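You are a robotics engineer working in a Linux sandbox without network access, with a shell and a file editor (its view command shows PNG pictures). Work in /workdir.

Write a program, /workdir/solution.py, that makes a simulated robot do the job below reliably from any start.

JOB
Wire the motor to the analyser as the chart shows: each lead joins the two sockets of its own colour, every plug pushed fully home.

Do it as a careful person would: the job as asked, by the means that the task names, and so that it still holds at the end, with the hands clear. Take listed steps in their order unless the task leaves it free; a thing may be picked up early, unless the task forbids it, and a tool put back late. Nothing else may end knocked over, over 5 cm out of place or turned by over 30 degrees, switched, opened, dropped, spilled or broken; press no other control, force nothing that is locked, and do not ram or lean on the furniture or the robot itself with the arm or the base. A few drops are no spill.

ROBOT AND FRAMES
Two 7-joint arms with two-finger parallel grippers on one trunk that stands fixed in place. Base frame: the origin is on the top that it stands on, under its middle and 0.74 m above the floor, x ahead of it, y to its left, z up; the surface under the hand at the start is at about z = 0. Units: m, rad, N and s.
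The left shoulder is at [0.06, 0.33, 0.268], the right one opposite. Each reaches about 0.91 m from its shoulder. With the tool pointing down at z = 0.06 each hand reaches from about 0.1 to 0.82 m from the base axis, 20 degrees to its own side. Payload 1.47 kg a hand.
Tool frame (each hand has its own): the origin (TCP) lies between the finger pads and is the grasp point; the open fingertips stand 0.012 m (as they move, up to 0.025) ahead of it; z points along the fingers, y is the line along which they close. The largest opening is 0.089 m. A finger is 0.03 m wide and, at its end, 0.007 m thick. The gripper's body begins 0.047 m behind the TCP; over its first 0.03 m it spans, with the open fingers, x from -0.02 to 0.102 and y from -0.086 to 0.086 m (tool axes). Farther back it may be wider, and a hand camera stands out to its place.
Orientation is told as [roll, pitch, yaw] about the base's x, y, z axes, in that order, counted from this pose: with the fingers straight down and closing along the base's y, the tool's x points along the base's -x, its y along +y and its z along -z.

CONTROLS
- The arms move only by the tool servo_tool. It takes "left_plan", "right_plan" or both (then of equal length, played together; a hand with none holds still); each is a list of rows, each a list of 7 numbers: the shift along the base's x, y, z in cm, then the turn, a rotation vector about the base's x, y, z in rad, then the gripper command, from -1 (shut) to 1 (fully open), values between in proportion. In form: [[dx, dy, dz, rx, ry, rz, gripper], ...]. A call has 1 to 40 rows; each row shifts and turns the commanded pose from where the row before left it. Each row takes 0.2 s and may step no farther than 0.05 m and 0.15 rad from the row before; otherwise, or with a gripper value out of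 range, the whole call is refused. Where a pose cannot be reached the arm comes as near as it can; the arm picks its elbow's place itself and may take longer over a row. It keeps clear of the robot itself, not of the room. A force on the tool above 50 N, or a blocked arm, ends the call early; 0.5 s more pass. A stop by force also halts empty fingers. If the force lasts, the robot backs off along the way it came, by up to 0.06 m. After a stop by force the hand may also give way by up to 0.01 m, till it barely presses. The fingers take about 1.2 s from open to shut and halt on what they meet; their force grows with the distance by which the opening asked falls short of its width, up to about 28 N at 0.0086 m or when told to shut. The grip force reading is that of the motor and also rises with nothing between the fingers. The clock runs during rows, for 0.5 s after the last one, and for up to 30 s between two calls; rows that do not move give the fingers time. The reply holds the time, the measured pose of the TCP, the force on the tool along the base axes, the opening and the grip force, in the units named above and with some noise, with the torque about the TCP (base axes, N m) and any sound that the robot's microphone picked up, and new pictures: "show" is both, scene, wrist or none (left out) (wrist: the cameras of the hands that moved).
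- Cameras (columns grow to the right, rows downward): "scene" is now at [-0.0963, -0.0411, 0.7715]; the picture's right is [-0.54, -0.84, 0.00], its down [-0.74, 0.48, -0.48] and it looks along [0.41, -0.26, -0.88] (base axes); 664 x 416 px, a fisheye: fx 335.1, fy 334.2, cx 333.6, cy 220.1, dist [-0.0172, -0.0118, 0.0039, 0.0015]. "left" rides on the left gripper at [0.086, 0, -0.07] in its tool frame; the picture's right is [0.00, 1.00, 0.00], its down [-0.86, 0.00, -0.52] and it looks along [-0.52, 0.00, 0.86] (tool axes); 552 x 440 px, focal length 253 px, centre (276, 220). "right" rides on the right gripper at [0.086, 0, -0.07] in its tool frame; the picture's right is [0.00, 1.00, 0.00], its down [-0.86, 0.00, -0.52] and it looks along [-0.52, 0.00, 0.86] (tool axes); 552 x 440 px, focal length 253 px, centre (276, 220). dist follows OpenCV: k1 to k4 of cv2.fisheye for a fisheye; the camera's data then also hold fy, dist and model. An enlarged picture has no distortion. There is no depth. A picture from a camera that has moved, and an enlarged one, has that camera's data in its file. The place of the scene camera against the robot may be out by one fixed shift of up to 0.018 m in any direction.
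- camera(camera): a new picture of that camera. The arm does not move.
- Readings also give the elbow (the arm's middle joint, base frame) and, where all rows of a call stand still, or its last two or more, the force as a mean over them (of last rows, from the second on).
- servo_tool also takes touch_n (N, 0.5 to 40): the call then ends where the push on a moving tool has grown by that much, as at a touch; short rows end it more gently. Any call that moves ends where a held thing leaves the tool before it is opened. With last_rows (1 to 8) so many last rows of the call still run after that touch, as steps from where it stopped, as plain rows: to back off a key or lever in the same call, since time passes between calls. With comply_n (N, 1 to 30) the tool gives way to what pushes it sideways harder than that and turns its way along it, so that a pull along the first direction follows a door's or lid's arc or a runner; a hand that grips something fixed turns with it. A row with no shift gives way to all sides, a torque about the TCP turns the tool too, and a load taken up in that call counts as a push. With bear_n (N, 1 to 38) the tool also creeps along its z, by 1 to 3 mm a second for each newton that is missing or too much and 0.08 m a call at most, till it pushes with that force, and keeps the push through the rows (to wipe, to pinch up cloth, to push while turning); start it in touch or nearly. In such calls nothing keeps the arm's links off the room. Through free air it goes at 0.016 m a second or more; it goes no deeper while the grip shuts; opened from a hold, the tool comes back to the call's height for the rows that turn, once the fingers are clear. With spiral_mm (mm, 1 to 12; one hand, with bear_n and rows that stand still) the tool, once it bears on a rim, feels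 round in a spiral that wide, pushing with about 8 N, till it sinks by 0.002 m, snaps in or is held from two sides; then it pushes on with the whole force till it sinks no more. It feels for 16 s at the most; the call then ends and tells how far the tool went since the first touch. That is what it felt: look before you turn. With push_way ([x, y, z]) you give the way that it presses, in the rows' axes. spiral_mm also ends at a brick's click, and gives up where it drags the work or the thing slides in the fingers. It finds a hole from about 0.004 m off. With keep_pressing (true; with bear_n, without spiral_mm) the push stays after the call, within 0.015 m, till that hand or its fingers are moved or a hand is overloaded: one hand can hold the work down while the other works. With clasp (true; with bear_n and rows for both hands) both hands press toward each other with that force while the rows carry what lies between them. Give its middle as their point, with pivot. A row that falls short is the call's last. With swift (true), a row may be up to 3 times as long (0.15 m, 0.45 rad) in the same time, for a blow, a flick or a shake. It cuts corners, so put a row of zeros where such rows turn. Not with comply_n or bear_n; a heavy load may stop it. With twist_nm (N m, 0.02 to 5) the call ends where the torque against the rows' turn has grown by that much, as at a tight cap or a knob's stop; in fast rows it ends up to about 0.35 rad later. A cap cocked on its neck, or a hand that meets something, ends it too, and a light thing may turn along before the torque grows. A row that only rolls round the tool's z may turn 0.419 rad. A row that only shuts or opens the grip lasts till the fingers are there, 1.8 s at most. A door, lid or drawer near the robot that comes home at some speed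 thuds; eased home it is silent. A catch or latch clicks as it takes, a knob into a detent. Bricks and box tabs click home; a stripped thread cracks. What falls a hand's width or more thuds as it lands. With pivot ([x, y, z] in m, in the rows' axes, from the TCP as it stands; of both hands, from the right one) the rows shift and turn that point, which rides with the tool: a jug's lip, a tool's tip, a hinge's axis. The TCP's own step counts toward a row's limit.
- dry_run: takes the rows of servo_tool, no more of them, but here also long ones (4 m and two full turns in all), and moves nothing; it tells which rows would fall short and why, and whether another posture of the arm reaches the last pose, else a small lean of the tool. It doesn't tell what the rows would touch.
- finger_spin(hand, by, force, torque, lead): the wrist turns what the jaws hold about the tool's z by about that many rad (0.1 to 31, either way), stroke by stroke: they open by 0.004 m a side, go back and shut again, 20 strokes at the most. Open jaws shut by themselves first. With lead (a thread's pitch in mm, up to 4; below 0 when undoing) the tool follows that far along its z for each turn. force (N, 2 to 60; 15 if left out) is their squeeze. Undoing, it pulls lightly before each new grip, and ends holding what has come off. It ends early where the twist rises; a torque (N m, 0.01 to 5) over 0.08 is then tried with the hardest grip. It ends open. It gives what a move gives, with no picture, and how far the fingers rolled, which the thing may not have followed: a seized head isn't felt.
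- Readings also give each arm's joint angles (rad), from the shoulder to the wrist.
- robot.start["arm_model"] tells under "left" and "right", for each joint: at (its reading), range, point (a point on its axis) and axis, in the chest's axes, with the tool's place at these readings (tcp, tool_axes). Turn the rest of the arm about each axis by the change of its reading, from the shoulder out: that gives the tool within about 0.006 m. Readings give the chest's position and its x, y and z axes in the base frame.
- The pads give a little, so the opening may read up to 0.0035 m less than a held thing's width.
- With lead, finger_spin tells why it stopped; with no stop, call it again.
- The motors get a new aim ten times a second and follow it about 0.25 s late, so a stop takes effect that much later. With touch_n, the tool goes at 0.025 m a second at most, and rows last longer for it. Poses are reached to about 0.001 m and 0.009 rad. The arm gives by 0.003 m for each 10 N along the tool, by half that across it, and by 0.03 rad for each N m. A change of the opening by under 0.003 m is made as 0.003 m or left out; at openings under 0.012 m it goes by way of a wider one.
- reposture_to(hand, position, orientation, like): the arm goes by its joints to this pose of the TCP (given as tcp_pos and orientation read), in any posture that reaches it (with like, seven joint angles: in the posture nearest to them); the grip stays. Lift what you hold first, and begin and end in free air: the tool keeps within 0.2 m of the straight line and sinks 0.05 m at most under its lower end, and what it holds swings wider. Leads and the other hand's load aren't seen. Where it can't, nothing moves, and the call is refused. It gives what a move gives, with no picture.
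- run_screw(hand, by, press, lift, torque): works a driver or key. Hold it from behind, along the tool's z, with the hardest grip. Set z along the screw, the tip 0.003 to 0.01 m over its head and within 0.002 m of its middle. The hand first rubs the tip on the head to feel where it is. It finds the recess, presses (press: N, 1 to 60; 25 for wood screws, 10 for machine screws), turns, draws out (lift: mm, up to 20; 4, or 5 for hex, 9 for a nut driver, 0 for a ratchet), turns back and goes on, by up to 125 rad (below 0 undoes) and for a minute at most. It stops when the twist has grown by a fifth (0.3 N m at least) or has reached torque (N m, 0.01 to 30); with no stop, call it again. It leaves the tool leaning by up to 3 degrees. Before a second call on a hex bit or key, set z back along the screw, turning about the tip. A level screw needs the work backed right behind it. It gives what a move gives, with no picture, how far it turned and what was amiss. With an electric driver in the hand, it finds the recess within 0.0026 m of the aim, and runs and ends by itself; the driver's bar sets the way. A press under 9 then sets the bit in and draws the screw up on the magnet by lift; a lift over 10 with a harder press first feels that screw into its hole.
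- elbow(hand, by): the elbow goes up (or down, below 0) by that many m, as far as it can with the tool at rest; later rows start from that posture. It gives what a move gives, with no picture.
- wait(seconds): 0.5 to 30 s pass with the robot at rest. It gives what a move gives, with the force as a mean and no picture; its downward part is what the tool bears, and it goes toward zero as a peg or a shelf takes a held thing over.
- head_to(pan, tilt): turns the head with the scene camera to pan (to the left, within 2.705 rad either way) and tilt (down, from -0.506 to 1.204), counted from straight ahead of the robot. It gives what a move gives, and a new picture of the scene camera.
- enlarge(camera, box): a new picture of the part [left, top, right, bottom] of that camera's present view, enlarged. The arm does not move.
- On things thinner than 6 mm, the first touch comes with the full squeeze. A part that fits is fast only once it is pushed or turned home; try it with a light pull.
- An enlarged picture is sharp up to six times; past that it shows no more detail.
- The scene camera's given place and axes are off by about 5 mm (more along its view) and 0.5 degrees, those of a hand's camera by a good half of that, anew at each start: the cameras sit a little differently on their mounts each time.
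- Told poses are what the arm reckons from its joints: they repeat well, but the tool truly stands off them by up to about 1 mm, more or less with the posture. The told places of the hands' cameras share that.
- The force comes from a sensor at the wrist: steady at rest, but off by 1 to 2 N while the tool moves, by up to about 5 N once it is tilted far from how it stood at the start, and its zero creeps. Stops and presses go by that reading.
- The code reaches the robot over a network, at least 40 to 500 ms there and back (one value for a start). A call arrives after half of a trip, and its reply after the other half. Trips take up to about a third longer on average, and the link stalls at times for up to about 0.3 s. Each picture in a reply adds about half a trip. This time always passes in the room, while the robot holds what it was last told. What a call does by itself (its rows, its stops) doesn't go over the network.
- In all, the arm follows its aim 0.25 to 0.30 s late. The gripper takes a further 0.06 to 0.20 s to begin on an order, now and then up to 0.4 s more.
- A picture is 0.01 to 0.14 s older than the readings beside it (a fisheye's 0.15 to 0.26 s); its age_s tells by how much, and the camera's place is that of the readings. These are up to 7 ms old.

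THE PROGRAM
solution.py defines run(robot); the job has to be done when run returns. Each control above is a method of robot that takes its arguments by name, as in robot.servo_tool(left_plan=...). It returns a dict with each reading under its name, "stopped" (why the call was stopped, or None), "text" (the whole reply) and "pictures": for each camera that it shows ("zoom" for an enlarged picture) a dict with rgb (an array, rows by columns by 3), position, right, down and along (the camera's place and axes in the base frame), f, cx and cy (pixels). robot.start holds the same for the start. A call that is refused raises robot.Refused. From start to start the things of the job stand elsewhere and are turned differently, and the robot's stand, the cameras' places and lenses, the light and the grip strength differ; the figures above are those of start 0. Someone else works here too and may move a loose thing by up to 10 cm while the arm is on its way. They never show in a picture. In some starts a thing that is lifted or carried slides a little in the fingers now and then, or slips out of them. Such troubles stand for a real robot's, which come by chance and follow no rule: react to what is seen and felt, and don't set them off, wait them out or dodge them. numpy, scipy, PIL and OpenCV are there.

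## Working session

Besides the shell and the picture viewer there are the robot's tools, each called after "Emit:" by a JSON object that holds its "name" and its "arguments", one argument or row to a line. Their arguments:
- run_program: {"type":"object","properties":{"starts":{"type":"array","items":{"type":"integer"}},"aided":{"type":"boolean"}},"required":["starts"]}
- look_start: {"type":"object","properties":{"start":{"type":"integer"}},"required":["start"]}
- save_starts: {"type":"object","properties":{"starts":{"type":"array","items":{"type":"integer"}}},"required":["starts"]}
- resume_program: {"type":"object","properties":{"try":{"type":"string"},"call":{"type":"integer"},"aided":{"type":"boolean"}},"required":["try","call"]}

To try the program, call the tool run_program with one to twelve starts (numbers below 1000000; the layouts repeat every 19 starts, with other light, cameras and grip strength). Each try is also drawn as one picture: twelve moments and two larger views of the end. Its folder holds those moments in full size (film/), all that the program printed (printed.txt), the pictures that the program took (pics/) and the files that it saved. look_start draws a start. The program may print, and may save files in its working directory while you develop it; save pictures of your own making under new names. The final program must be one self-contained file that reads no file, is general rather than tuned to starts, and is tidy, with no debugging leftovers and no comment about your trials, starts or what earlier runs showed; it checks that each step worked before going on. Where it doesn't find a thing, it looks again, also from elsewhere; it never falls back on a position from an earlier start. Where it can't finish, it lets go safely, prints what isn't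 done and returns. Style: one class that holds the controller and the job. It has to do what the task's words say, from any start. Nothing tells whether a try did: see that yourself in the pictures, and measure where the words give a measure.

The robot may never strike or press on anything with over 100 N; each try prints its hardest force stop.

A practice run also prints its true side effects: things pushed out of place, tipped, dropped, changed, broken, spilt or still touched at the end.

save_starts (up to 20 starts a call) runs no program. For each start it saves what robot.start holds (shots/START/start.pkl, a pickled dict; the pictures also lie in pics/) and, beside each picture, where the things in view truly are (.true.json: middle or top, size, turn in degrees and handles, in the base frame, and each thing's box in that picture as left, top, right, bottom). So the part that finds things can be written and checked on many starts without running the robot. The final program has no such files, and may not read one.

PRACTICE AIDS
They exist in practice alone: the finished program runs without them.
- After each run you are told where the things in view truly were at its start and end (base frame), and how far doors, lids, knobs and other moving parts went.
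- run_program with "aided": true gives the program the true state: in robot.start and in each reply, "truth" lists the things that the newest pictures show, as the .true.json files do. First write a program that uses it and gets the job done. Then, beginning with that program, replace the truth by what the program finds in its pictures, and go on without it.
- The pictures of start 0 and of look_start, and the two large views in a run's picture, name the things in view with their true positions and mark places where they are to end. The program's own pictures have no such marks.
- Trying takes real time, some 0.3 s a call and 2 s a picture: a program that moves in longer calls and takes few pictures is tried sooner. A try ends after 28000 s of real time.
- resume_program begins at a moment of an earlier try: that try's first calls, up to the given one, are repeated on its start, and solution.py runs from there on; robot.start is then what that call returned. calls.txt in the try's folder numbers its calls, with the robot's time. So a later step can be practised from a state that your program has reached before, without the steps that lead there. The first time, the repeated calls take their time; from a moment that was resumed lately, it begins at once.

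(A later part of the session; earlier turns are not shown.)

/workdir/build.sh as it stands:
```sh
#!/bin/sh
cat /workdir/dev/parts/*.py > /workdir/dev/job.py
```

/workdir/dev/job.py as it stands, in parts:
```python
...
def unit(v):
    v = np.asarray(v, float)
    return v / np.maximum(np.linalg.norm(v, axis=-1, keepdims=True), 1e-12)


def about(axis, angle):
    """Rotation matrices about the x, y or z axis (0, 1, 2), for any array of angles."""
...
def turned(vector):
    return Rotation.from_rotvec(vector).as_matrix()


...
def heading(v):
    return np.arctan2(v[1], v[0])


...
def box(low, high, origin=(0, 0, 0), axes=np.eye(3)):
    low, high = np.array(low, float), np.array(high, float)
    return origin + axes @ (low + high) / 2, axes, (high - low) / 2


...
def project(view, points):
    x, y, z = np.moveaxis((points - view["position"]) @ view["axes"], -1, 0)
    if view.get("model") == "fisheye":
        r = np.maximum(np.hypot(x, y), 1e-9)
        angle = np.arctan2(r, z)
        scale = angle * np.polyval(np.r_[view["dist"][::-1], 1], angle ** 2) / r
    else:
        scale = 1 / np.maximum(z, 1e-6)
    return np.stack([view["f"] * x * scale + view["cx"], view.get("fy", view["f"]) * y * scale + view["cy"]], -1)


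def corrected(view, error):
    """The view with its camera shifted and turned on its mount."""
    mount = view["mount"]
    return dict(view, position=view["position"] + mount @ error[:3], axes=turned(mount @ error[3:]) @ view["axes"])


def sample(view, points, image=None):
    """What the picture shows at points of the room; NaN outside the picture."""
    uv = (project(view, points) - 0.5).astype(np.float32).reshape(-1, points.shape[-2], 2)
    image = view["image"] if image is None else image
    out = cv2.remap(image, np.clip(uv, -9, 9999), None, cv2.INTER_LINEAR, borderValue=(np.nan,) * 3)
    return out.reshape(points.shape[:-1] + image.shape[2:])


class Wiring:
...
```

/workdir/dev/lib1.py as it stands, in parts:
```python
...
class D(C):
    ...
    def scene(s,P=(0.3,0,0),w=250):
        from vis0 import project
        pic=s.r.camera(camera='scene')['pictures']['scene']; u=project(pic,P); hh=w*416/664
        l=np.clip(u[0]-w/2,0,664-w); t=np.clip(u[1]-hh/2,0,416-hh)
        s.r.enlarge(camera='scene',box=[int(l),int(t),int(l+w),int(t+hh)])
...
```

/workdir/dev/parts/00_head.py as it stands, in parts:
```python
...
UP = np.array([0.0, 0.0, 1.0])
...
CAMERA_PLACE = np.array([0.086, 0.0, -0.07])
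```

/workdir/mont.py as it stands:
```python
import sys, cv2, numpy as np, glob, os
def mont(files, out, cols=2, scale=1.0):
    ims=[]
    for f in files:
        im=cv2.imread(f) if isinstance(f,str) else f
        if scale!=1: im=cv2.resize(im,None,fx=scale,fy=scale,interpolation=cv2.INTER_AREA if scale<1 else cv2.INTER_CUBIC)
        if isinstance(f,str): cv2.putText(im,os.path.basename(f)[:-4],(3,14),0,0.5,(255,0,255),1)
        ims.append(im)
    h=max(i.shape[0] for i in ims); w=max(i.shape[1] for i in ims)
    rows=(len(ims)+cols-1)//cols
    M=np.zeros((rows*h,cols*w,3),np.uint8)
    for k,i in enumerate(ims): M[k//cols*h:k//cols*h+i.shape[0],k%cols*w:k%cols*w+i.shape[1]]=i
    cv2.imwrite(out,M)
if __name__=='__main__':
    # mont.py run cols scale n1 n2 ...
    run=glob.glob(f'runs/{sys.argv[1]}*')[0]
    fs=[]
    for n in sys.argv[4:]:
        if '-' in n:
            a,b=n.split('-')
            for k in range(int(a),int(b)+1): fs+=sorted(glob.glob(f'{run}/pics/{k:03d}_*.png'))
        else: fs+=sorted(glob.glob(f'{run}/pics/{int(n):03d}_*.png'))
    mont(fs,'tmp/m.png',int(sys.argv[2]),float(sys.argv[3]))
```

View /workdir/tmp/m.png

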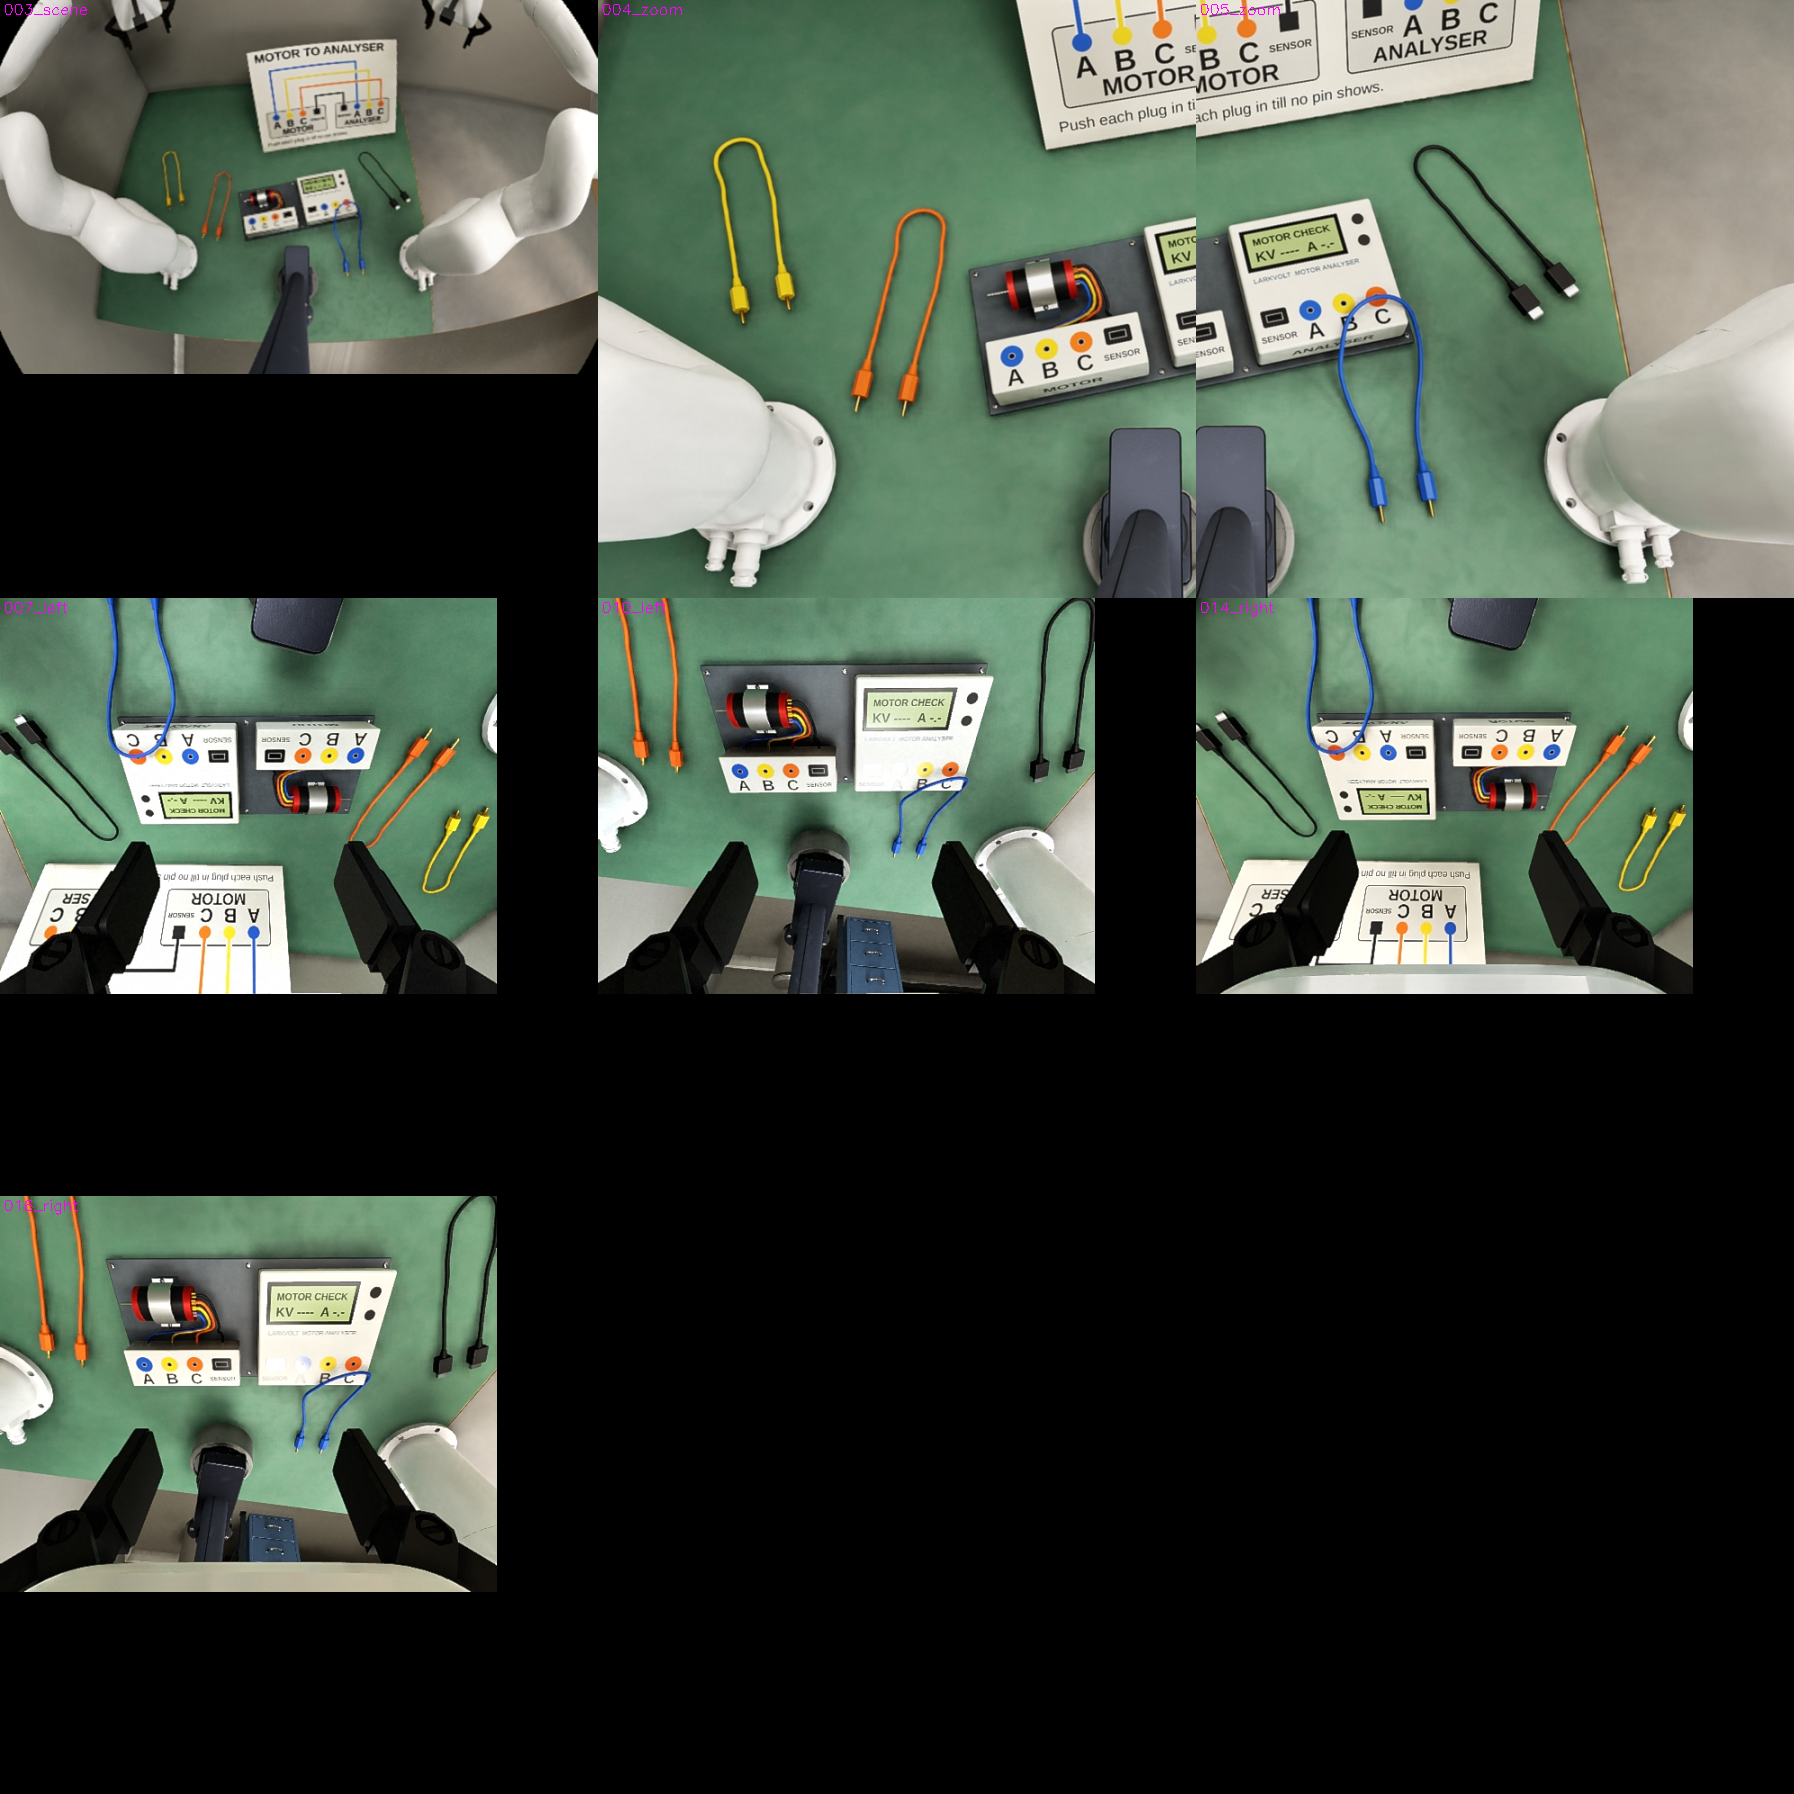

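```bash
cd /workdir/dev/parts; cat > 05_things.py <<'E'
# The camera post between the arms, and the height below which cords may arch.
POST_BOXES = [((-0.05, -0.05, 0), (0.045, 0.05, 0.05)), ((-0.1, -0.035, 0.05), (0.068, 0.035, 0.115)),
              ((-0.16, -0.035, 0.1), (0.02, 0.035, 0.9))]
CORD_HEIGHT = 0.16

# The rig, from the middle of its foot: x away from the row of sockets, y toward the motor.
FACE = 0.044
ROW = -0.037
ROUND_SOCKETS = {"motor": (0.125, 0.095, 0.065), "analyser": (-0.064, -0.094, -0.124)}
FLAT_SOCKETS = {"motor": 0.0325, "analyser": -0.032}
RIG_BOXES = [((-0.072, -0.155, 0), (0.072, 0.155, 0.008)), ((-0.063, -0.146, 0), (0.06, 0.146, FACE)),
             ((0.005, 0.05, 0), (0.06, 0.15, 0.053))]

# The chart: half its width, the length of its board, and how far that leans back.
CHART_HALF, CHART_LENGTH, CHART_LEAN = 0.21, 0.283, 0.36

# Hue of each paint in degrees: where it starts, is sure, stops being sure and ends.
HUES = {"blue": (190, 203, 240, 255), "yellow": (37, 43, 64, 74), "orange": (4, 10, 33, 39),
        "gold": (15, 28, 62, 80), "green": (85, 105, 170, 185)}
PHASES = ("blue", "yellow", "orange")

E
cat > 14_vision.py <<'E'

def ramp(value, start, end):
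    return np.clip((value - start) / (end - start), 0, 1)


def paint(colours, name):
    """How surely colours (red, green, blue from 0 to 1) are of a paint; 0 where nothing is seen."""
    flat = np.nan_to_num(colours, nan=1.0).astype(np.float32).reshape(-1, 1, 3)
    hue, saturation, value = cv2.cvtColor(flat, cv2.COLOR_RGB2HSV).reshape(-1, 3).T.reshape((3,) + colours.shape[:-1])

    def hued(name):
        a, b, c, d = HUES[name]
        return ramp(hue, a, b) * ramp(hue, d, c)

    green = hued("green") * ramp(saturation, 0.08, 0.2) * ramp(saturation * value, 0.02, 0.05)
    vivid = ramp(saturation, 0.3, 0.5) * ramp(saturation * value, 0.1, 0.2)
    if name == "green":
        return green
    if name == "black":
        return ramp(value, 0.5, 0.3) * (1 - green) * (1 - vivid)
    if name == "silver":
        return ramp(value, 0.08, 0.2) * (1 - green) * (1 - vivid)
    if name == "white":
        return ramp(value, 0.4, 0.6) * ramp(saturation, 0.3, 0.18)
    if name == "vivid":
        return vivid * (1 - green)
    if name == "gold":
        return hued(name) * ramp(saturation, 0.1, 0.3)
    return hued(name) * vivid


def circle(corners):
    angles = (np.arange(corners) + 0.5) * 2 * np.pi / corners
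    return np.column_stack([np.cos(angles), np.sin(angles)])


def oblong(half_x, half_y, rounding):
    return np.sign(circle(12)) * (half_x - rounding, half_y - rounding) + rounding * circle(12)


def solid(*sections):
    """The corners of a convex part from its cross-sections, each a z and an outline."""
    return np.array([(x, y, z) for z, outline in sections for x, y in outline])


def plug_parts(lead):
    """A plug from the middle of its shoulder, z along the pin and y across its wider side."""
    if lead == "black":
        body, tongue = oblong(0.006, 0.0085, 0.001), oblong(0.00225, 0.006, 0.0003)
        return [(solid((-0.024, body), (0, body)), lead),
                (solid((-0.034, 0.0026 * circle(12)), (-0.024, 0.004 * circle(12))), lead),
                (solid((0, tongue), (0.0075, tongue), (0.009, tongue * (0.6, 0.9))), "silver")]
    body, pin = 0.00704 * circle(8), 0.00175 * circle(12)
    return [(solid((-0.024, body), (0, body)), lead),
            (solid((-0.034, 0.0026 * circle(12)), (-0.024, 0.004 * circle(12))), lead),
            (solid((0, pin), (0.012, pin), (0.014, 0.5 * pin)), "gold")]


def rig_parts():
    """The marks on the rig's white faces."""
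    marks = [((ROW, y), 0.00925 * circle(24), "vivid") for places in ROUND_SOCKETS.values() for y in places]
    marks += [((ROW, y), oblong(0.008, 0.0115, 0.002), "black") for y in FLAT_SOCKETS.values()]
    marks += [((x, -0.128), 0.005 * circle(16), "black") for x in (0.0195, 0.0415)]
    marks += [((0.031, -0.068), oblong(0.0205, 0.044, 0.0001), "black")]
    return [(solid((FACE, outline + middle)), name) for middle, outline, name in marks]


def outline(view, parts, pose):
    """Points on a thing's outline in a view: their places on the thing, outward normals and parts' numbers."""
    p, R = pose
    pixel = np.linalg.norm(p - view["position"]) / view["f"]
    hulls = []
    for corners, _ in parts:
        uv = project(view, corners @ R.T + p).clip(-1e4, 1e4).astype(np.float32)
        order = cv2.convexHull(uv, returnPoints=False)[:, 0]
        way = np.roll(uv[order], -1, 0) - uv[order]
        hulls.append((corners[order], uv[order], np.linalg.norm(way, axis=1), unit(way)[:, ::-1] * (1, -1)))
    found = []
    for k, (corners, uv, length, normal) in enumerate(hulls):
        ends = np.cumsum(length)
        at = np.arange(0.5, ends[-1], max(0.001 / pixel, 1.5))
        side = np.searchsorted(ends, at)
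        back = ((ends[side] - at) / np.maximum(length[side], 1e-9))[:, None]
        after = (side + 1) % len(uv)
        spots = uv[after] + back * (uv[side] - uv[after])
        clear = np.ones(len(at), bool)
        for _, other, _, outward in hulls[:k] + hulls[k + 1:]:
            clear &= (spots @ outward.T - (other * outward).sum(1)).max(1) > 0.0004 / pixel
        points = corners[after] + back * (corners[side] - corners[after])
        found.append((points[clear], normal[side][clear], np.full(clear.sum(), k)))
    return [np.concatenate(column) for column in zip(*found)]


def edges(view, parts, pose, reach):
    """Looks across a thing's outline for its true edge. Gives points, normals, the edge's pixels and its strength."""
    points, normals, part = outline(view, parts, pose)
    placed = points @ pose[1].T + pose[0]
    uv = project(view, placed)
    seen = ((uv > 3) & (uv < np.array(view["image"].shape[1::-1]) - 3)).all(1)
    points, normals, part, uv = points[seen], normals[seen], part[seen], uv[seen]
    if not seen.any():
        return points, normals, uv, np.zeros(0), 1.0
    pixel = np.linalg.norm(placed[seen] - view["position"], axis=1).mean() / view["f"]
    step = max(reach / pixel / 10, 0.5)
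    span, half = max(int(reach / pixel / step), 3), int(np.clip(np.ceil(1.5 / step), 2, 3))
    across = np.arange(-span - half, span + half + 1) * step
    grid = (uv[:, None, None] - 0.5 + across[:, None, None] * normals[:, None, None]
            + max(step, 0.7) * np.array([[-1], [0], [1]]) * (normals[:, ::-1] * (1, -1))[:, None, None])
    profile = cv2.remap(view["image"], grid.astype(np.float32).reshape(len(uv), -1, 2), None, cv2.INTER_LINEAR,
                        borderMode=cv2.BORDER_REPLICATE).reshape(len(uv), -1, 3, 3).mean(2)
    window = np.lib.stride_tricks.sliding_window_view(profile, half, axis=1).mean(-1)
    inner, outer = window[:, :-half - 1], window[:, half + 1:]
    change = np.linalg.norm(inner - outer, axis=-1)
    gate = np.zeros_like(change)
    for name in {name for _, name in parts}:
        mine = np.isin(part, [k for k, (_, other) in enumerate(parts) if other == name])
        if mine.any():
            alike = 0.6 if name in ("gold", "silver") else 0.95
            gate[mine] = paint(inner[mine], name) * (1 - alike * paint(outer[mine], name))
    near = cv2.dilate(gate, np.ones((1, 3)))
    peak = change >= cv2.dilate(change, np.ones((1, 3)))
    strength = near * peak * ramp(change, 0.02, 0.2)
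    rows = np.arange(len(uv))
    best = (strength * np.exp(-0.5 * np.linspace(-1, 1, 2 * span + 1) ** 2))[:, 1:-1].argmax(1) + 1
    before, top, after = (change[rows, best + k] for k in (-1, 0, 1))
    offset = best - span + np.clip(0.5 * (before - after) / np.minimum(before - 2 * top + after, -1e-6), -0.5, 0.5)
    return points, normals, uv + step * offset[:, None] * normals, strength[rows, best], pixel


def fit(arrange, spread, reaches=(0.004, 0.003, 0.002, 0.0012, 0.0008)):
    """Moves models onto the edges in pictures.

    arrange(x) lists (view, parts, pose) for the parameters x, which are near zero within `spread`.
    Gives x and, for each entry of the list, the share of its outline that was found in place.
    """
    spread = np.asarray(spread, float)
    x = np.zeros(len(spread))
    for reach in reaches:
        matches = [edges(*entry, reach) for entry in arrange(x)]

        def misses(x):
            return np.concatenate([
                ((project(view, points @ R.T + p) - found) * normals).sum(1) * pixel
                for (view, _, (p, R)), (points, normals, found, _, pixel) in zip(arrange(x), matches)])

        miss = misses(x)
        slope = np.column_stack([(misses(x + 1e-3 * nudge) - miss) / 1e-3 for nudge in np.diag(spread)])
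        strength = np.concatenate([m[3] for m in matches])
        noise = np.concatenate([np.full(len(m[3]), 0.00015 + 0.3 * m[4]) for m in matches])
        change = np.zeros(len(x))
        for scale in (0.5, 0.35, 0.25, 0.2, 0.2):
            left = miss + slope @ change
            weight = 0.15 * strength / noise ** 2 / (1 + (left / np.maximum(scale * reach, noise)) ** 2) ** 2
            change = -np.linalg.solve(slope.T * weight @ slope + np.eye(len(x)), slope.T @ (weight * miss) + x / spread)
        x = x + change * spread
    good = strength * np.exp(-0.5 * ((miss + slope @ change) / (1.3 * noise)) ** 2)
    shares = np.split(good, np.cumsum([len(m[3]) for m in matches])[:-1])
    return x, [share.sum() / max(len(share), 40) for share in shares]


def nudged(pose, x):
    """A pose shifted by x[:3] and turned by x[3:6], both along its own axes."""
    return pose[0] + pose[1] @ x[:3], pose[1] @ turned(x[3:6])


def stencil(res, *patches):
    """A pattern from patches (x from, x to, y from, y to, value); later ones cover earlier ones."""
    reach = np.abs(np.array(patches)[:, :4]).reshape(-1, 2, 2).max((0, 2))
    x, y = np.meshgrid(*(np.arange(-n, n + 1) * res for n in np.ceil(reach / res)), indexing="ij")
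    pattern = np.zeros(x.shape, np.float32)
    for x0, x1, y0, y1, value in patches:
        pattern[(x >= x0) & (x <= x1) & (y >= y0) & (y <= y1)] = value
    return np.where(pattern > 0, pattern / pattern[pattern > 0].sum(), pattern / -pattern[pattern < 0].sum())


def level_grid(middle, half, res):
    x, y = np.meshgrid(*(np.arange(-h, h, res) for h in half), indexing="ij")
    return np.stack([x, y, 0 * x], -1) + middle


def search(plan, pattern, yaws):
    """For each cell of a plan, the best score of a pattern turned about its middle, and the yaw of that."""
    size = int(np.hypot(*pattern.shape)) // 2 * 2 + 1
    scores = []
    for yaw in yaws:
        warp = cv2.getRotationMatrix2D((np.array(pattern.shape[::-1]) - 1) / 2, np.degrees(yaw), 1)
        warp[:, 2] += (size - np.array(pattern.shape[::-1])) / 2
        kernel = cv2.warpAffine(pattern, warp, (size, size))
        scores.append(cv2.filter2D(plan.astype(np.float32), -1, kernel, borderType=cv2.BORDER_CONSTANT))
    return np.max(scores, 0), np.asarray(yaws)[np.argmax(scores, 0)]

E
sed -i '/^from scipy.optimize/d' 00_head.py
cat > 45_survey.py <<'E'

    # ------------------------------------------------------------------ the bench

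    def find_room(self, view):
        """Takes the table's left and far edges for walls, and finds the chart's foot."""
        grid = level_grid((0.4, 0.05, 0), (0.6, 0.75), 0.004)
        green = paint(sample(view, grid), "green")
        top = cv2.morphologyEx(np.uint8(green > 0.5), cv2.MORPH_OPEN, np.ones((5, 5)))
        _, labels, stats, _ = cv2.connectedComponentsWithStats(top)
        points = grid[(labels > 0) & (stats[labels, cv2.CC_STAT_AREA] > 0.1 * top.sum())][:, :2]
        yaw = np.radians((cv2.minAreaRect(points.astype(np.float32))[2] + 45) % 90 - 45)
        axes = about(2, yaw)
        low, high = np.percentile(points @ axes[:2, :2], (0.3, 99.7), axis=0)
        self.table = box((*low, -1), (*high, 1), axes=axes)
        self.room = [box(*corners) for corners in POST_BOXES]
        self.room += [box((high[0], -2, -1), (3, 2, 2), axes=axes), box((-2, high[1], -1), (2, 3, 2), axes=axes)]
        w = CHART_HALF
        foot = stencil(0.004, (-0.02, 0.016, -w - 0.025, w + 0.025, -1), (0, 0.016, -w, w, 1))
        score, yaws = search(paint(sample(view, grid), "white") - green, foot, np.radians(np.arange(-40, 41, 2)))
        cell = np.unravel_index(score.argmax(), score.shape)
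        if score[cell] < 0.9:
            raise RuntimeError("the chart is not seen")
        board = about(2, yaws[cell]) @ about(1, CHART_LEAN)
        self.room.append(box((0, -w, 0), (0.1, w, CHART_LENGTH), grid[cell], board))
        return grid[cell], yaws[cell], score[cell], low, high, yaw

    def find_rig(self, view):
        """Finds the rig anew by its white blocks and coloured rings."""
        grid = level_grid((0.32, 0, FACE), (0.3, 0.42), 0.003)
        colours = sample(view, grid)
        blocks = stencil(0.003, (-0.07, 0.07, -0.155, 0.155, -1),
                         (-0.06, -0.02, 0.014, 0.142, 1), (-0.06, 0.058, -0.142, -0.012, 1))
        rings = stencil(0.003, (ROW - 0.016, ROW + 0.016, -0.14, 0.14, -1),
                        *((ROW - 0.007, ROW + 0.007, y - 0.007, y + 0.007, 1) for y in sum(ROUND_SOCKETS.values(), ())))
        best = -np.inf
        for yaw in np.radians(np.arange(-45, 46, 2.5)):
            score = search(paint(colours, "white"), blocks, [yaw])[0] + search(paint(colours, "vivid"), rings, [yaw])[0]
            if score.max() > best:
                best, pose = score.max(), (grid[np.unravel_index(score.argmax(), score.shape)] - FACE * UP, about(2, yaw))
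        if best < 0.6:
            raise RuntimeError("the rig is not seen")
        return pose, best
E
cd /workdir; ./build.sh; cat > dev/data.py <<'E'
import sys,pickle,json,time,types,glob,os; sys.path[:0]=['/workdir/dev','/workdir']
from job import *
import job
from mont import mont
np.set_printoptions(precision=4,suppress=True,linewidth=200)
def W(s=0): return Wiring(types.SimpleNamespace(start=pickle.load(open(f'/workdir/shots/{s%19}/start.pkl','rb'))))
def truth(s): return json.load(open(f'/workdir/shots/{s%19}/pics/000_scene.true.json'))['things']
def load(f,cam='scene'):
    p=json.load(open(f[:-4]+'.json')); p={k:(np.array(v) if isinstance(v,list) else v) for k,v in p.items()}
    p['rgb']=cv2.imread(f)[...,::-1].copy()
    v=dict(p,camera=cam,axes=np.column_stack([p['right'],p['down'],p['along']]),image=np.float32(p['rgb'])/255,mount=np.eye(3))
    if cam!='scene':
        c,s=np.cos(0.5435),np.sin(0.5435)
        v['mount']=v['axes']@np.array([[0,1,0],[-c,0,-s],[-s,0,c]]); v['tcp']=v['position']-v['mount']@CAMERA_PLACE; v['width']=0.03
    return v
def thaw(v): return dict(v,image=np.float32(v['rgb'])/255)
def draw(view,items,scale=1,crop=None,reach=None):
    im=cv2.resize(view['rgb'][...,::-1],None,fx=scale,fy=scale,interpolation=cv2.INTER_CUBIC); allp=[]
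    for parts,pose in items:
        pts,n,k=outline(view,parts,pose); uv=project(view,pts@pose[1].T+pose[0])*scale; allp.append(uv)
        for u in uv:
            if np.abs(u).max()<1e4: cv2.circle(im,(int(u[0]),int(u[1])),1,(255,0,255),-1)
        if reach:
            _,_,f,st,_=edges(view,parts,pose,reach)
            for u,a in zip(f*scale,st):
                if a>0.3: cv2.circle(im,(int(u[0]),int(u[1])),1,(255,255,0),-1)
    if crop:
        c=np.vstack(allp).mean(0); im=cv2.getRectSubPix(im,(crop,crop),(float(c[0]),float(c[1])))
    return im
E
python3 - <<'E'
import sys; sys.path.insert(0,'dev')
from data import *
for d in sorted(glob.glob('runs/01[345]_*')):
    s=int(d.split('start')[1]); f=[x for x in sorted(glob.glob(d+'/pics/*scene.png')) if '000_' not in x][0]
    v=load(f); w=W(s); t=time.time(); r=w.find_room(v); t1=time.time(); (p,R),b=w.find_rig(v)
    T={t['name']:t for t in truth(s)}; c=T['wiring chart']; A=about(2,np.radians(c['yaw']+90)); g=T['motor test rig']
    print(s,'chart',(r[0]-(c['centre']-A[:,0]*0.0965))[:2],round(np.degrees(r[1])-c['yaw']-90,1),round(r[2],2),'table',r[3],r[4],round(np.degrees(r[5]),1),'rig',(p-g['centre'])[:2],round(np.degrees(heading(R[:,0]))-g['yaw']-90,1),round(b,2),'%.2f %.2f'%(t1-t,time.time()-t1))
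E
```

```text
20 chart [ 0.0124 -0.0084] 0.0 1.78 table [-0.092 -0.412] [0.74  0.528] 0.0 rig [ 0.006 -0.014] -1.0 1.33 0.74 0.97
21 chart [0.0055 0.015 ] 0.0 1.66 table [-0.04  -0.376] [0.788 0.552] 0.0 rig [0.007 0.013] 1.0 1.19 0.57 0.47
22 chart [-0.0026  0.0184] 0.0 1.62 table [-0.104  -0.3396] [0.7312 0.6004] 0.4 rig [-0.005  0.008] 1.0 1.36 0.41 0.67
23 chart [-0.0036  0.0219] 0.0 1.76 table [-0.064 -0.392] [0.78  0.564] 0.0 rig [-0.009  0.011] 0.5 1.19 0.37 0.49
20 chart [ 0.0124 -0.0084] 0.0 1.76 table [-0.092 -0.412] [0.74  0.528] 0.0 rig [ 0.006 -0.014] -1.0 1.32 0.32 0.48
21 chart [0.0095 0.015 ] 0.0 1.68 table [-0.04 -0.38] [0.788 0.552] 0.0 rig [0.007 0.013] -1.5 1.22 0.33 0.51
22 chart [-0.0026  0.0144] 0.0 1.62 table [-0.1045 -0.3404] [0.7298 0.5982] 0.6 rig [-0.005  0.008] 1.0 1.34 0.32 0.52
26 chart [0.0237 0.0034] 1.0 1.79 table [-0.136 -0.344] [0.704 0.596] 0.0 rig [0.016 0.007] 0.5 1.26 0.33 0.51
26 chart [0.0237 0.0034] 1.0 1.78 table [-0.136 -0.344] [0.704 0.596] 0.0 rig [0.016 0.007] 0.5 1.26 0.37 0.56
```

```bash
cd /workdir; cat > tmp/t1.py <<'E'
import sys; sys.path.insert(0,'dev')
from data import *
L=pickle.load(open('runs/015_start26/log.pkl','rb'))
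cal=[thaw(v) for t,v in L if t=='cal']; sc=[thaw(v) for t,v in L if t=='scene'][0]; half=[thaw(v) for t,v in L if t=='half']
w=W(26)
ps=[w.find_rig(v) for v in cal]
for (p,R),b in ps: print(p,np.degrees(heading(R[:,0])),b)
rig=(np.mean([p[0][0] for p in ps],0),ps[0][0][1]); parts=rig_parts()
def arr(x):
    pose=nudged(rig,np.r_[x[:2],0,0,0,x[2]])
    return [(corrected(v,x[3:9] if v['camera']=='left' else x[9:15]),parts,pose) for v in cal]
t=time.time(); x,sh=fit(arr,[.01,.01,.05]+([.003]*3+[.005]*3)*2,(0.008,0.006,0.004,0.002,0.0012,0.0012)); print(x,np.array(sh),time.time()-t)
A=arr(x); print(A[0][2][0],np.degrees(heading(A[0][2][1][:,0])))
ims=[]
for v,pa,po in A:
    g=level_grid((0,0,FACE),(0.075,0.16),0.0004)@po[1].T+po[0]
    im=np.uint8(np.nan_to_num(sample(v,g))*255)[...,::-1].copy()
    for c,n in pa: cv2.polylines(im,[np.int32((c[:,1::-1]+[0.16,0.075])/0.0004*16)],True,(255,0,255),1,cv2.LINE_AA,4)
    ims.append(im[::-1,::-1])
mont(ims,'tmp/m.png',2,1)
E
python3 tmp/t1.py
```

```text
[0.215 0.    0.   ] 12.5 1.2392691
[0.212 0.003 0.   ] 12.5 1.2327256
[0.212 0.    0.   ] 12.5 1.3025578
[0.218 0.    0.   ] 12.5 1.2193778
[-0.0009  0.0011  0.0044 -0.      0.0008  0.0027  0.0002 -0.0013 -0.0068 -0.0027  0.0005  0.     -0.0016 -0.0024  0.0066] [0.7521 0.4461 0.4794 0.2606] 0.24857425689697266
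[0.2132 0.0016 0.    ] 12.752225691932193
```

View /workdir/tmp/m.png

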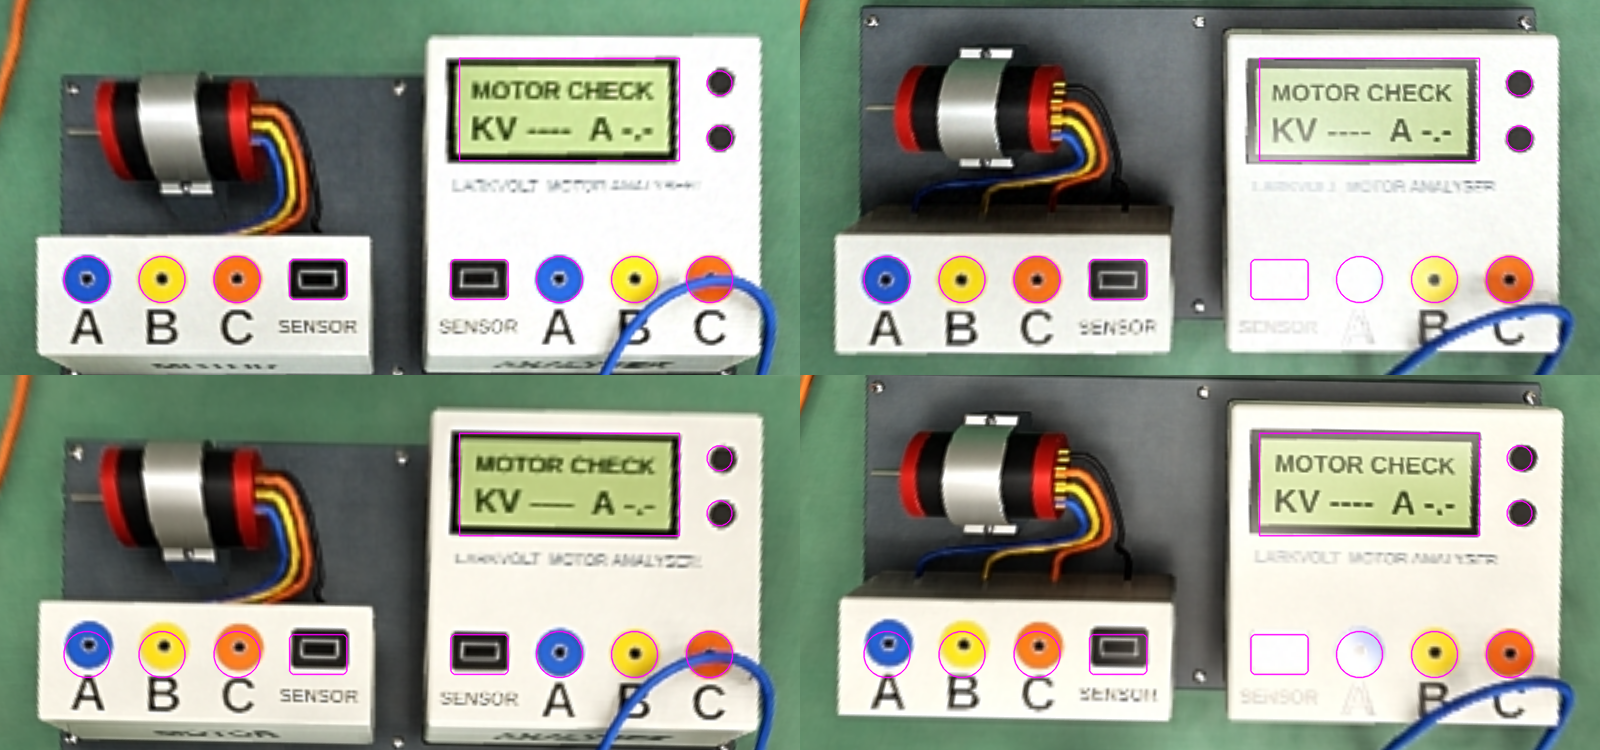

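```bash
cd /workdir; python3 - <<'E'
f='dev/parts/14_vision.py'; s=open(f).read()
s=s.replace("((0.031, -0.068), oblong(0.0205, 0.044, 0.0001)","((0.031, -0.066), oblong(0.0205, 0.046, 0.0001)")
s=s.replace("""        for scale in (0.5, 0.35, 0.25, 0.2, 0.2):
            left = miss + slope @ change
            weight = 0.15 * strength / noise ** 2 / (1 + (left / np.maximum(scale * reach, noise)) ** 2) ** 2
""","""        scale = np.maximum(0.25 * reach, noise)
        for _ in range(8):
            weight = 0.15 * strength / (scale * noise) / (1 + ((miss + slope @ change) / scale) ** 2)
""")
open(f,'w').write(s)
E
./build.sh; sed -i 's/(0.008,0.006,0.004,0.002,0.0012,0.0012)/(0.008,0.006,0.005,0.004,0.003,0.002,0.0012)/; s/\[.005\]\*3/[.008]*3/' tmp/t1.py; cat >> tmp/t1.py <<'E'
# free geometry
def arr2(y):
    B=arr(x+y[:15]); out=[]
    for v,pa,(p,R) in B:
        for k,part in enumerate(parts): out.append((v,[part],(p+R@np.r_[y[15+2*k:17+2*k],y[-1]],R)))
    return out
y,sh=fit(arr2,[1e-5]*3+([.003]*3+[.008]*3)*2+[0.001]*22+[0.001],(0.0015,0.0012)); print(y[:15]+x); print(y[15:-1].reshape(-1,2).T*1000,y[-1])
for v,pa,po in A:
    pts,n,f,st,px=edges(v,pa,po,0.0012); k=outline(v,pa,po)[2]; m=((f-project(v,pts@po[1].T+po[0]))*n).sum(1)*px*1000
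    print(np.array([np.average(m[k==i],weights=st[k==i]+1e-9) for i in range(11)]).round(2),px)
E
python3 tmp/t1.py
```

```text
[0.215 0.    0.   ] 12.5 1.2392691
[0.212 0.003 0.   ] 12.5 1.2327256
[0.212 0.    0.   ] 12.5 1.3025578
[0.218 0.    0.   ] 12.5 1.2193778
[-0.0009  0.001   0.0035  0.0007 -0.0001  0.003  -0.0027 -0.0041 -0.0078 -0.0022  0.0007  0.0006 -0.0017 -0.0051  0.008 ] [0.7762 0.4508 0.5113 0.2872] 0.34826183319091797
[0.2132 0.0015 0.    ] 12.700076270214915
[-0.0009  0.001   0.0035 -0.0008  0.0005  0.003  -0.0002  0.0007 -0.0095 -0.0035 -0.0001  0.0019 -0.0032 -0.0032  0.0052]
[[-0.3511 -0.2655 -0.1381  0.7571  0.5658  0.5001 -0.1036  0.6855 -0.1321 -0.2721 -0.3518]
 [-0.1442 -0.2499 -0.3154  0.3269  0.3573  0.5058 -0.2134  0.2919  0.0008 -0.0456  1.3627]] 0.00011768682461385234
[ 0.31  0.32  0.32  0.27  0.35  0.31 -0.11 -0.36  0.29  0.23  0.24] 0.0011405159089924576
[ 0.28  0.25  0.28 -0.92  0.3   0.26 -0.09 -0.86  0.5   0.58  0.51] 0.0010903310561859987
[ 0.08 -0.02 -0.04  0.17  0.29  0.31 -0.1   0.33  0.2  -0.14  0.03] 0.0011453596027107462
[-0.21 -0.15  0.07 -0.94  0.23  0.21 -0.2  -1.05  0.13 -0.27 -0.09] 0.0010981630056369233
```

```bash
cd /workdir; cat > tmp/t2.py <<'E'
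import sys; sys.path.insert(0,'dev')
from data import *
L=pickle.load(open('runs/015_start26/log.pkl','rb'))
cal=[thaw(v) for t,v in L if t=='cal']; half=[thaw(v) for t,v in L if t=='half']
w=W(26); parts=rig_parts(); ims=[]
for v in cal:
    rig=w.find_rig(v)[0]
    x,sh=fit(lambda x:[(v,parts,nudged(rig,x))],[.01,.01,.005,.01,.01,.05],(0.008,0.006,0.005,0.004,0.003,0.002,0.0012))
    po=nudged(rig,x); print(po[0],Rotation.from_matrix(po[1]).as_rotvec(),sh,v['f'],v['age_s'])
    ims.append(draw(v,[(parts,po)],2,800,0.002)[200:600])
mont(ims,'tmp/m.png',2,1)
E
python3 tmp/t2.py
```

```text
[ 0.213  -0.0002  0.0023] [-0.003   0.0046  0.2143] [np.float64(0.7851183402116111)] 252.6 0.032
[0.2127 0.003  0.0022] [-0.0006  0.0048  0.2151] [np.float64(0.4626947112390474)] 252.6 0.023
[ 0.212   0.0002 -0.0014] [-0.      0.0044  0.2135] [np.float64(0.7964557911538899)] 252.6 0.018
[ 0.2183  0.0022 -0.0014] [-0.0013 -0.0006  0.2135] [np.float64(0.46348584992766206)] 252.6 0.029
```

View /workdir/tmp/m.png

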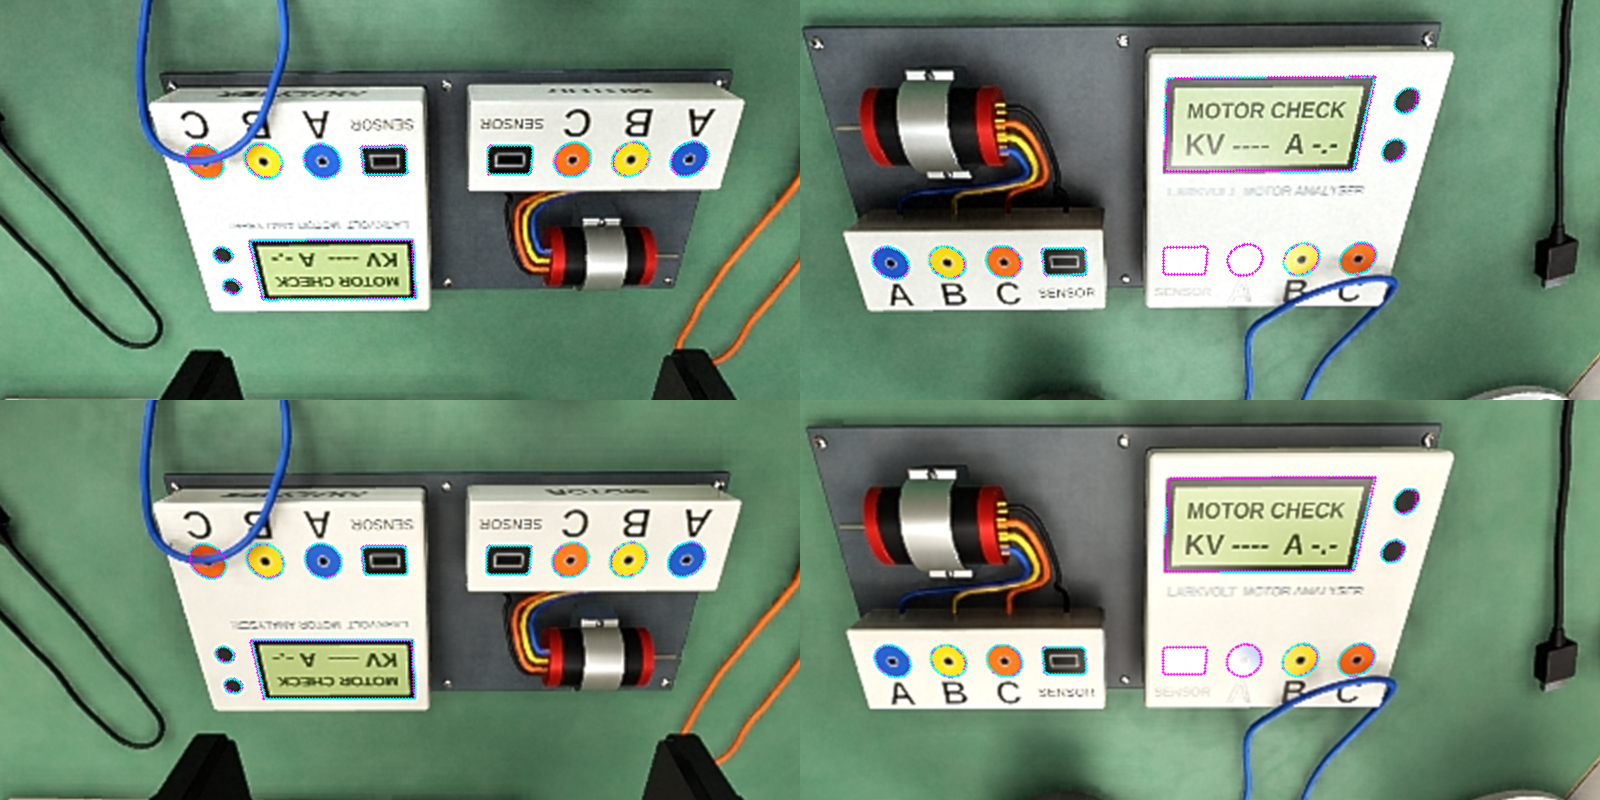

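```bash
cd /workdir; cat > tmp/t3.py <<'E'
exec(open('tmp/t1.py').read().split('t=time')[0])
R=(0.008,0.006,0.005,0.004,0.003,0.002,0.0012)
for n in range(1,8):
    x,sh=fit(arr,[.01,.01,.05]+([.003]*3+[.008]*3)*2,R[:n]); print(x,np.array(sh))
ims=[draw(v,[(pa,po)],2,800,0.008)[200:600] for v,pa,po in arr(np.zeros(15))]
mont(ims,'tmp/m.png',2,1)
E
python3 tmp/t3.py
```

```text
[0.215 0.    0.   ] 12.5 1.2392691
[0.212 0.003 0.   ] 12.5 1.2327256
[0.212 0.    0.   ] 12.5 1.3025578
[0.218 0.    0.   ] 12.5 1.2193778
[-0.0001  0.0008 -0.0017  0.0005  0.0007  0.002  -0.0017 -0.0026 -0.0042 -0.0025  0.0018 -0.0007  0.0039 -0.0016  0.0022] [0.6066 0.2757 0.5979 0.2261]
[-0.0001  0.0008 -0.001   0.0008  0.0006  0.0021 -0.0019 -0.0038 -0.0046 -0.0023  0.0017 -0.0004  0.0036 -0.0034  0.0028] [0.6139 0.2643 0.6128 0.2703]
[-0.0002  0.0008 -0.0003  0.0009  0.0005  0.0022 -0.0019 -0.0042 -0.005  -0.0023  0.0018 -0.0002  0.0037 -0.0035  0.0033] [0.6463 0.2918 0.6089 0.2633]
[-0.0004  0.0009  0.0008  0.0009  0.0004  0.0024 -0.002  -0.0041 -0.0056 -0.0022  0.0016  0.0001  0.0029 -0.0041  0.0042] [0.6902 0.3471 0.5875 0.2615]
[-0.0006  0.001   0.0026  0.0007  0.0004  0.0025 -0.0016 -0.0036 -0.0065 -0.002   0.0014  0.0006  0.0015 -0.0054  0.0056] [0.7422 0.4177 0.5602 0.2673]
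[-0.0009  0.001   0.0035  0.0005  0.0001  0.0028 -0.0023 -0.0032 -0.0075 -0.0022  0.0009  0.0007 -0.0009 -0.0052  0.0074] [0.772  0.4498 0.5213 0.2794]
[-0.0009  0.001   0.0035  0.0007 -0.0001  0.003  -0.0027 -0.0041 -0.0078 -0.0022  0.0007  0.0006 -0.0017 -0.0051  0.008 ] [0.7762 0.4508 0.5113 0.2872]
```

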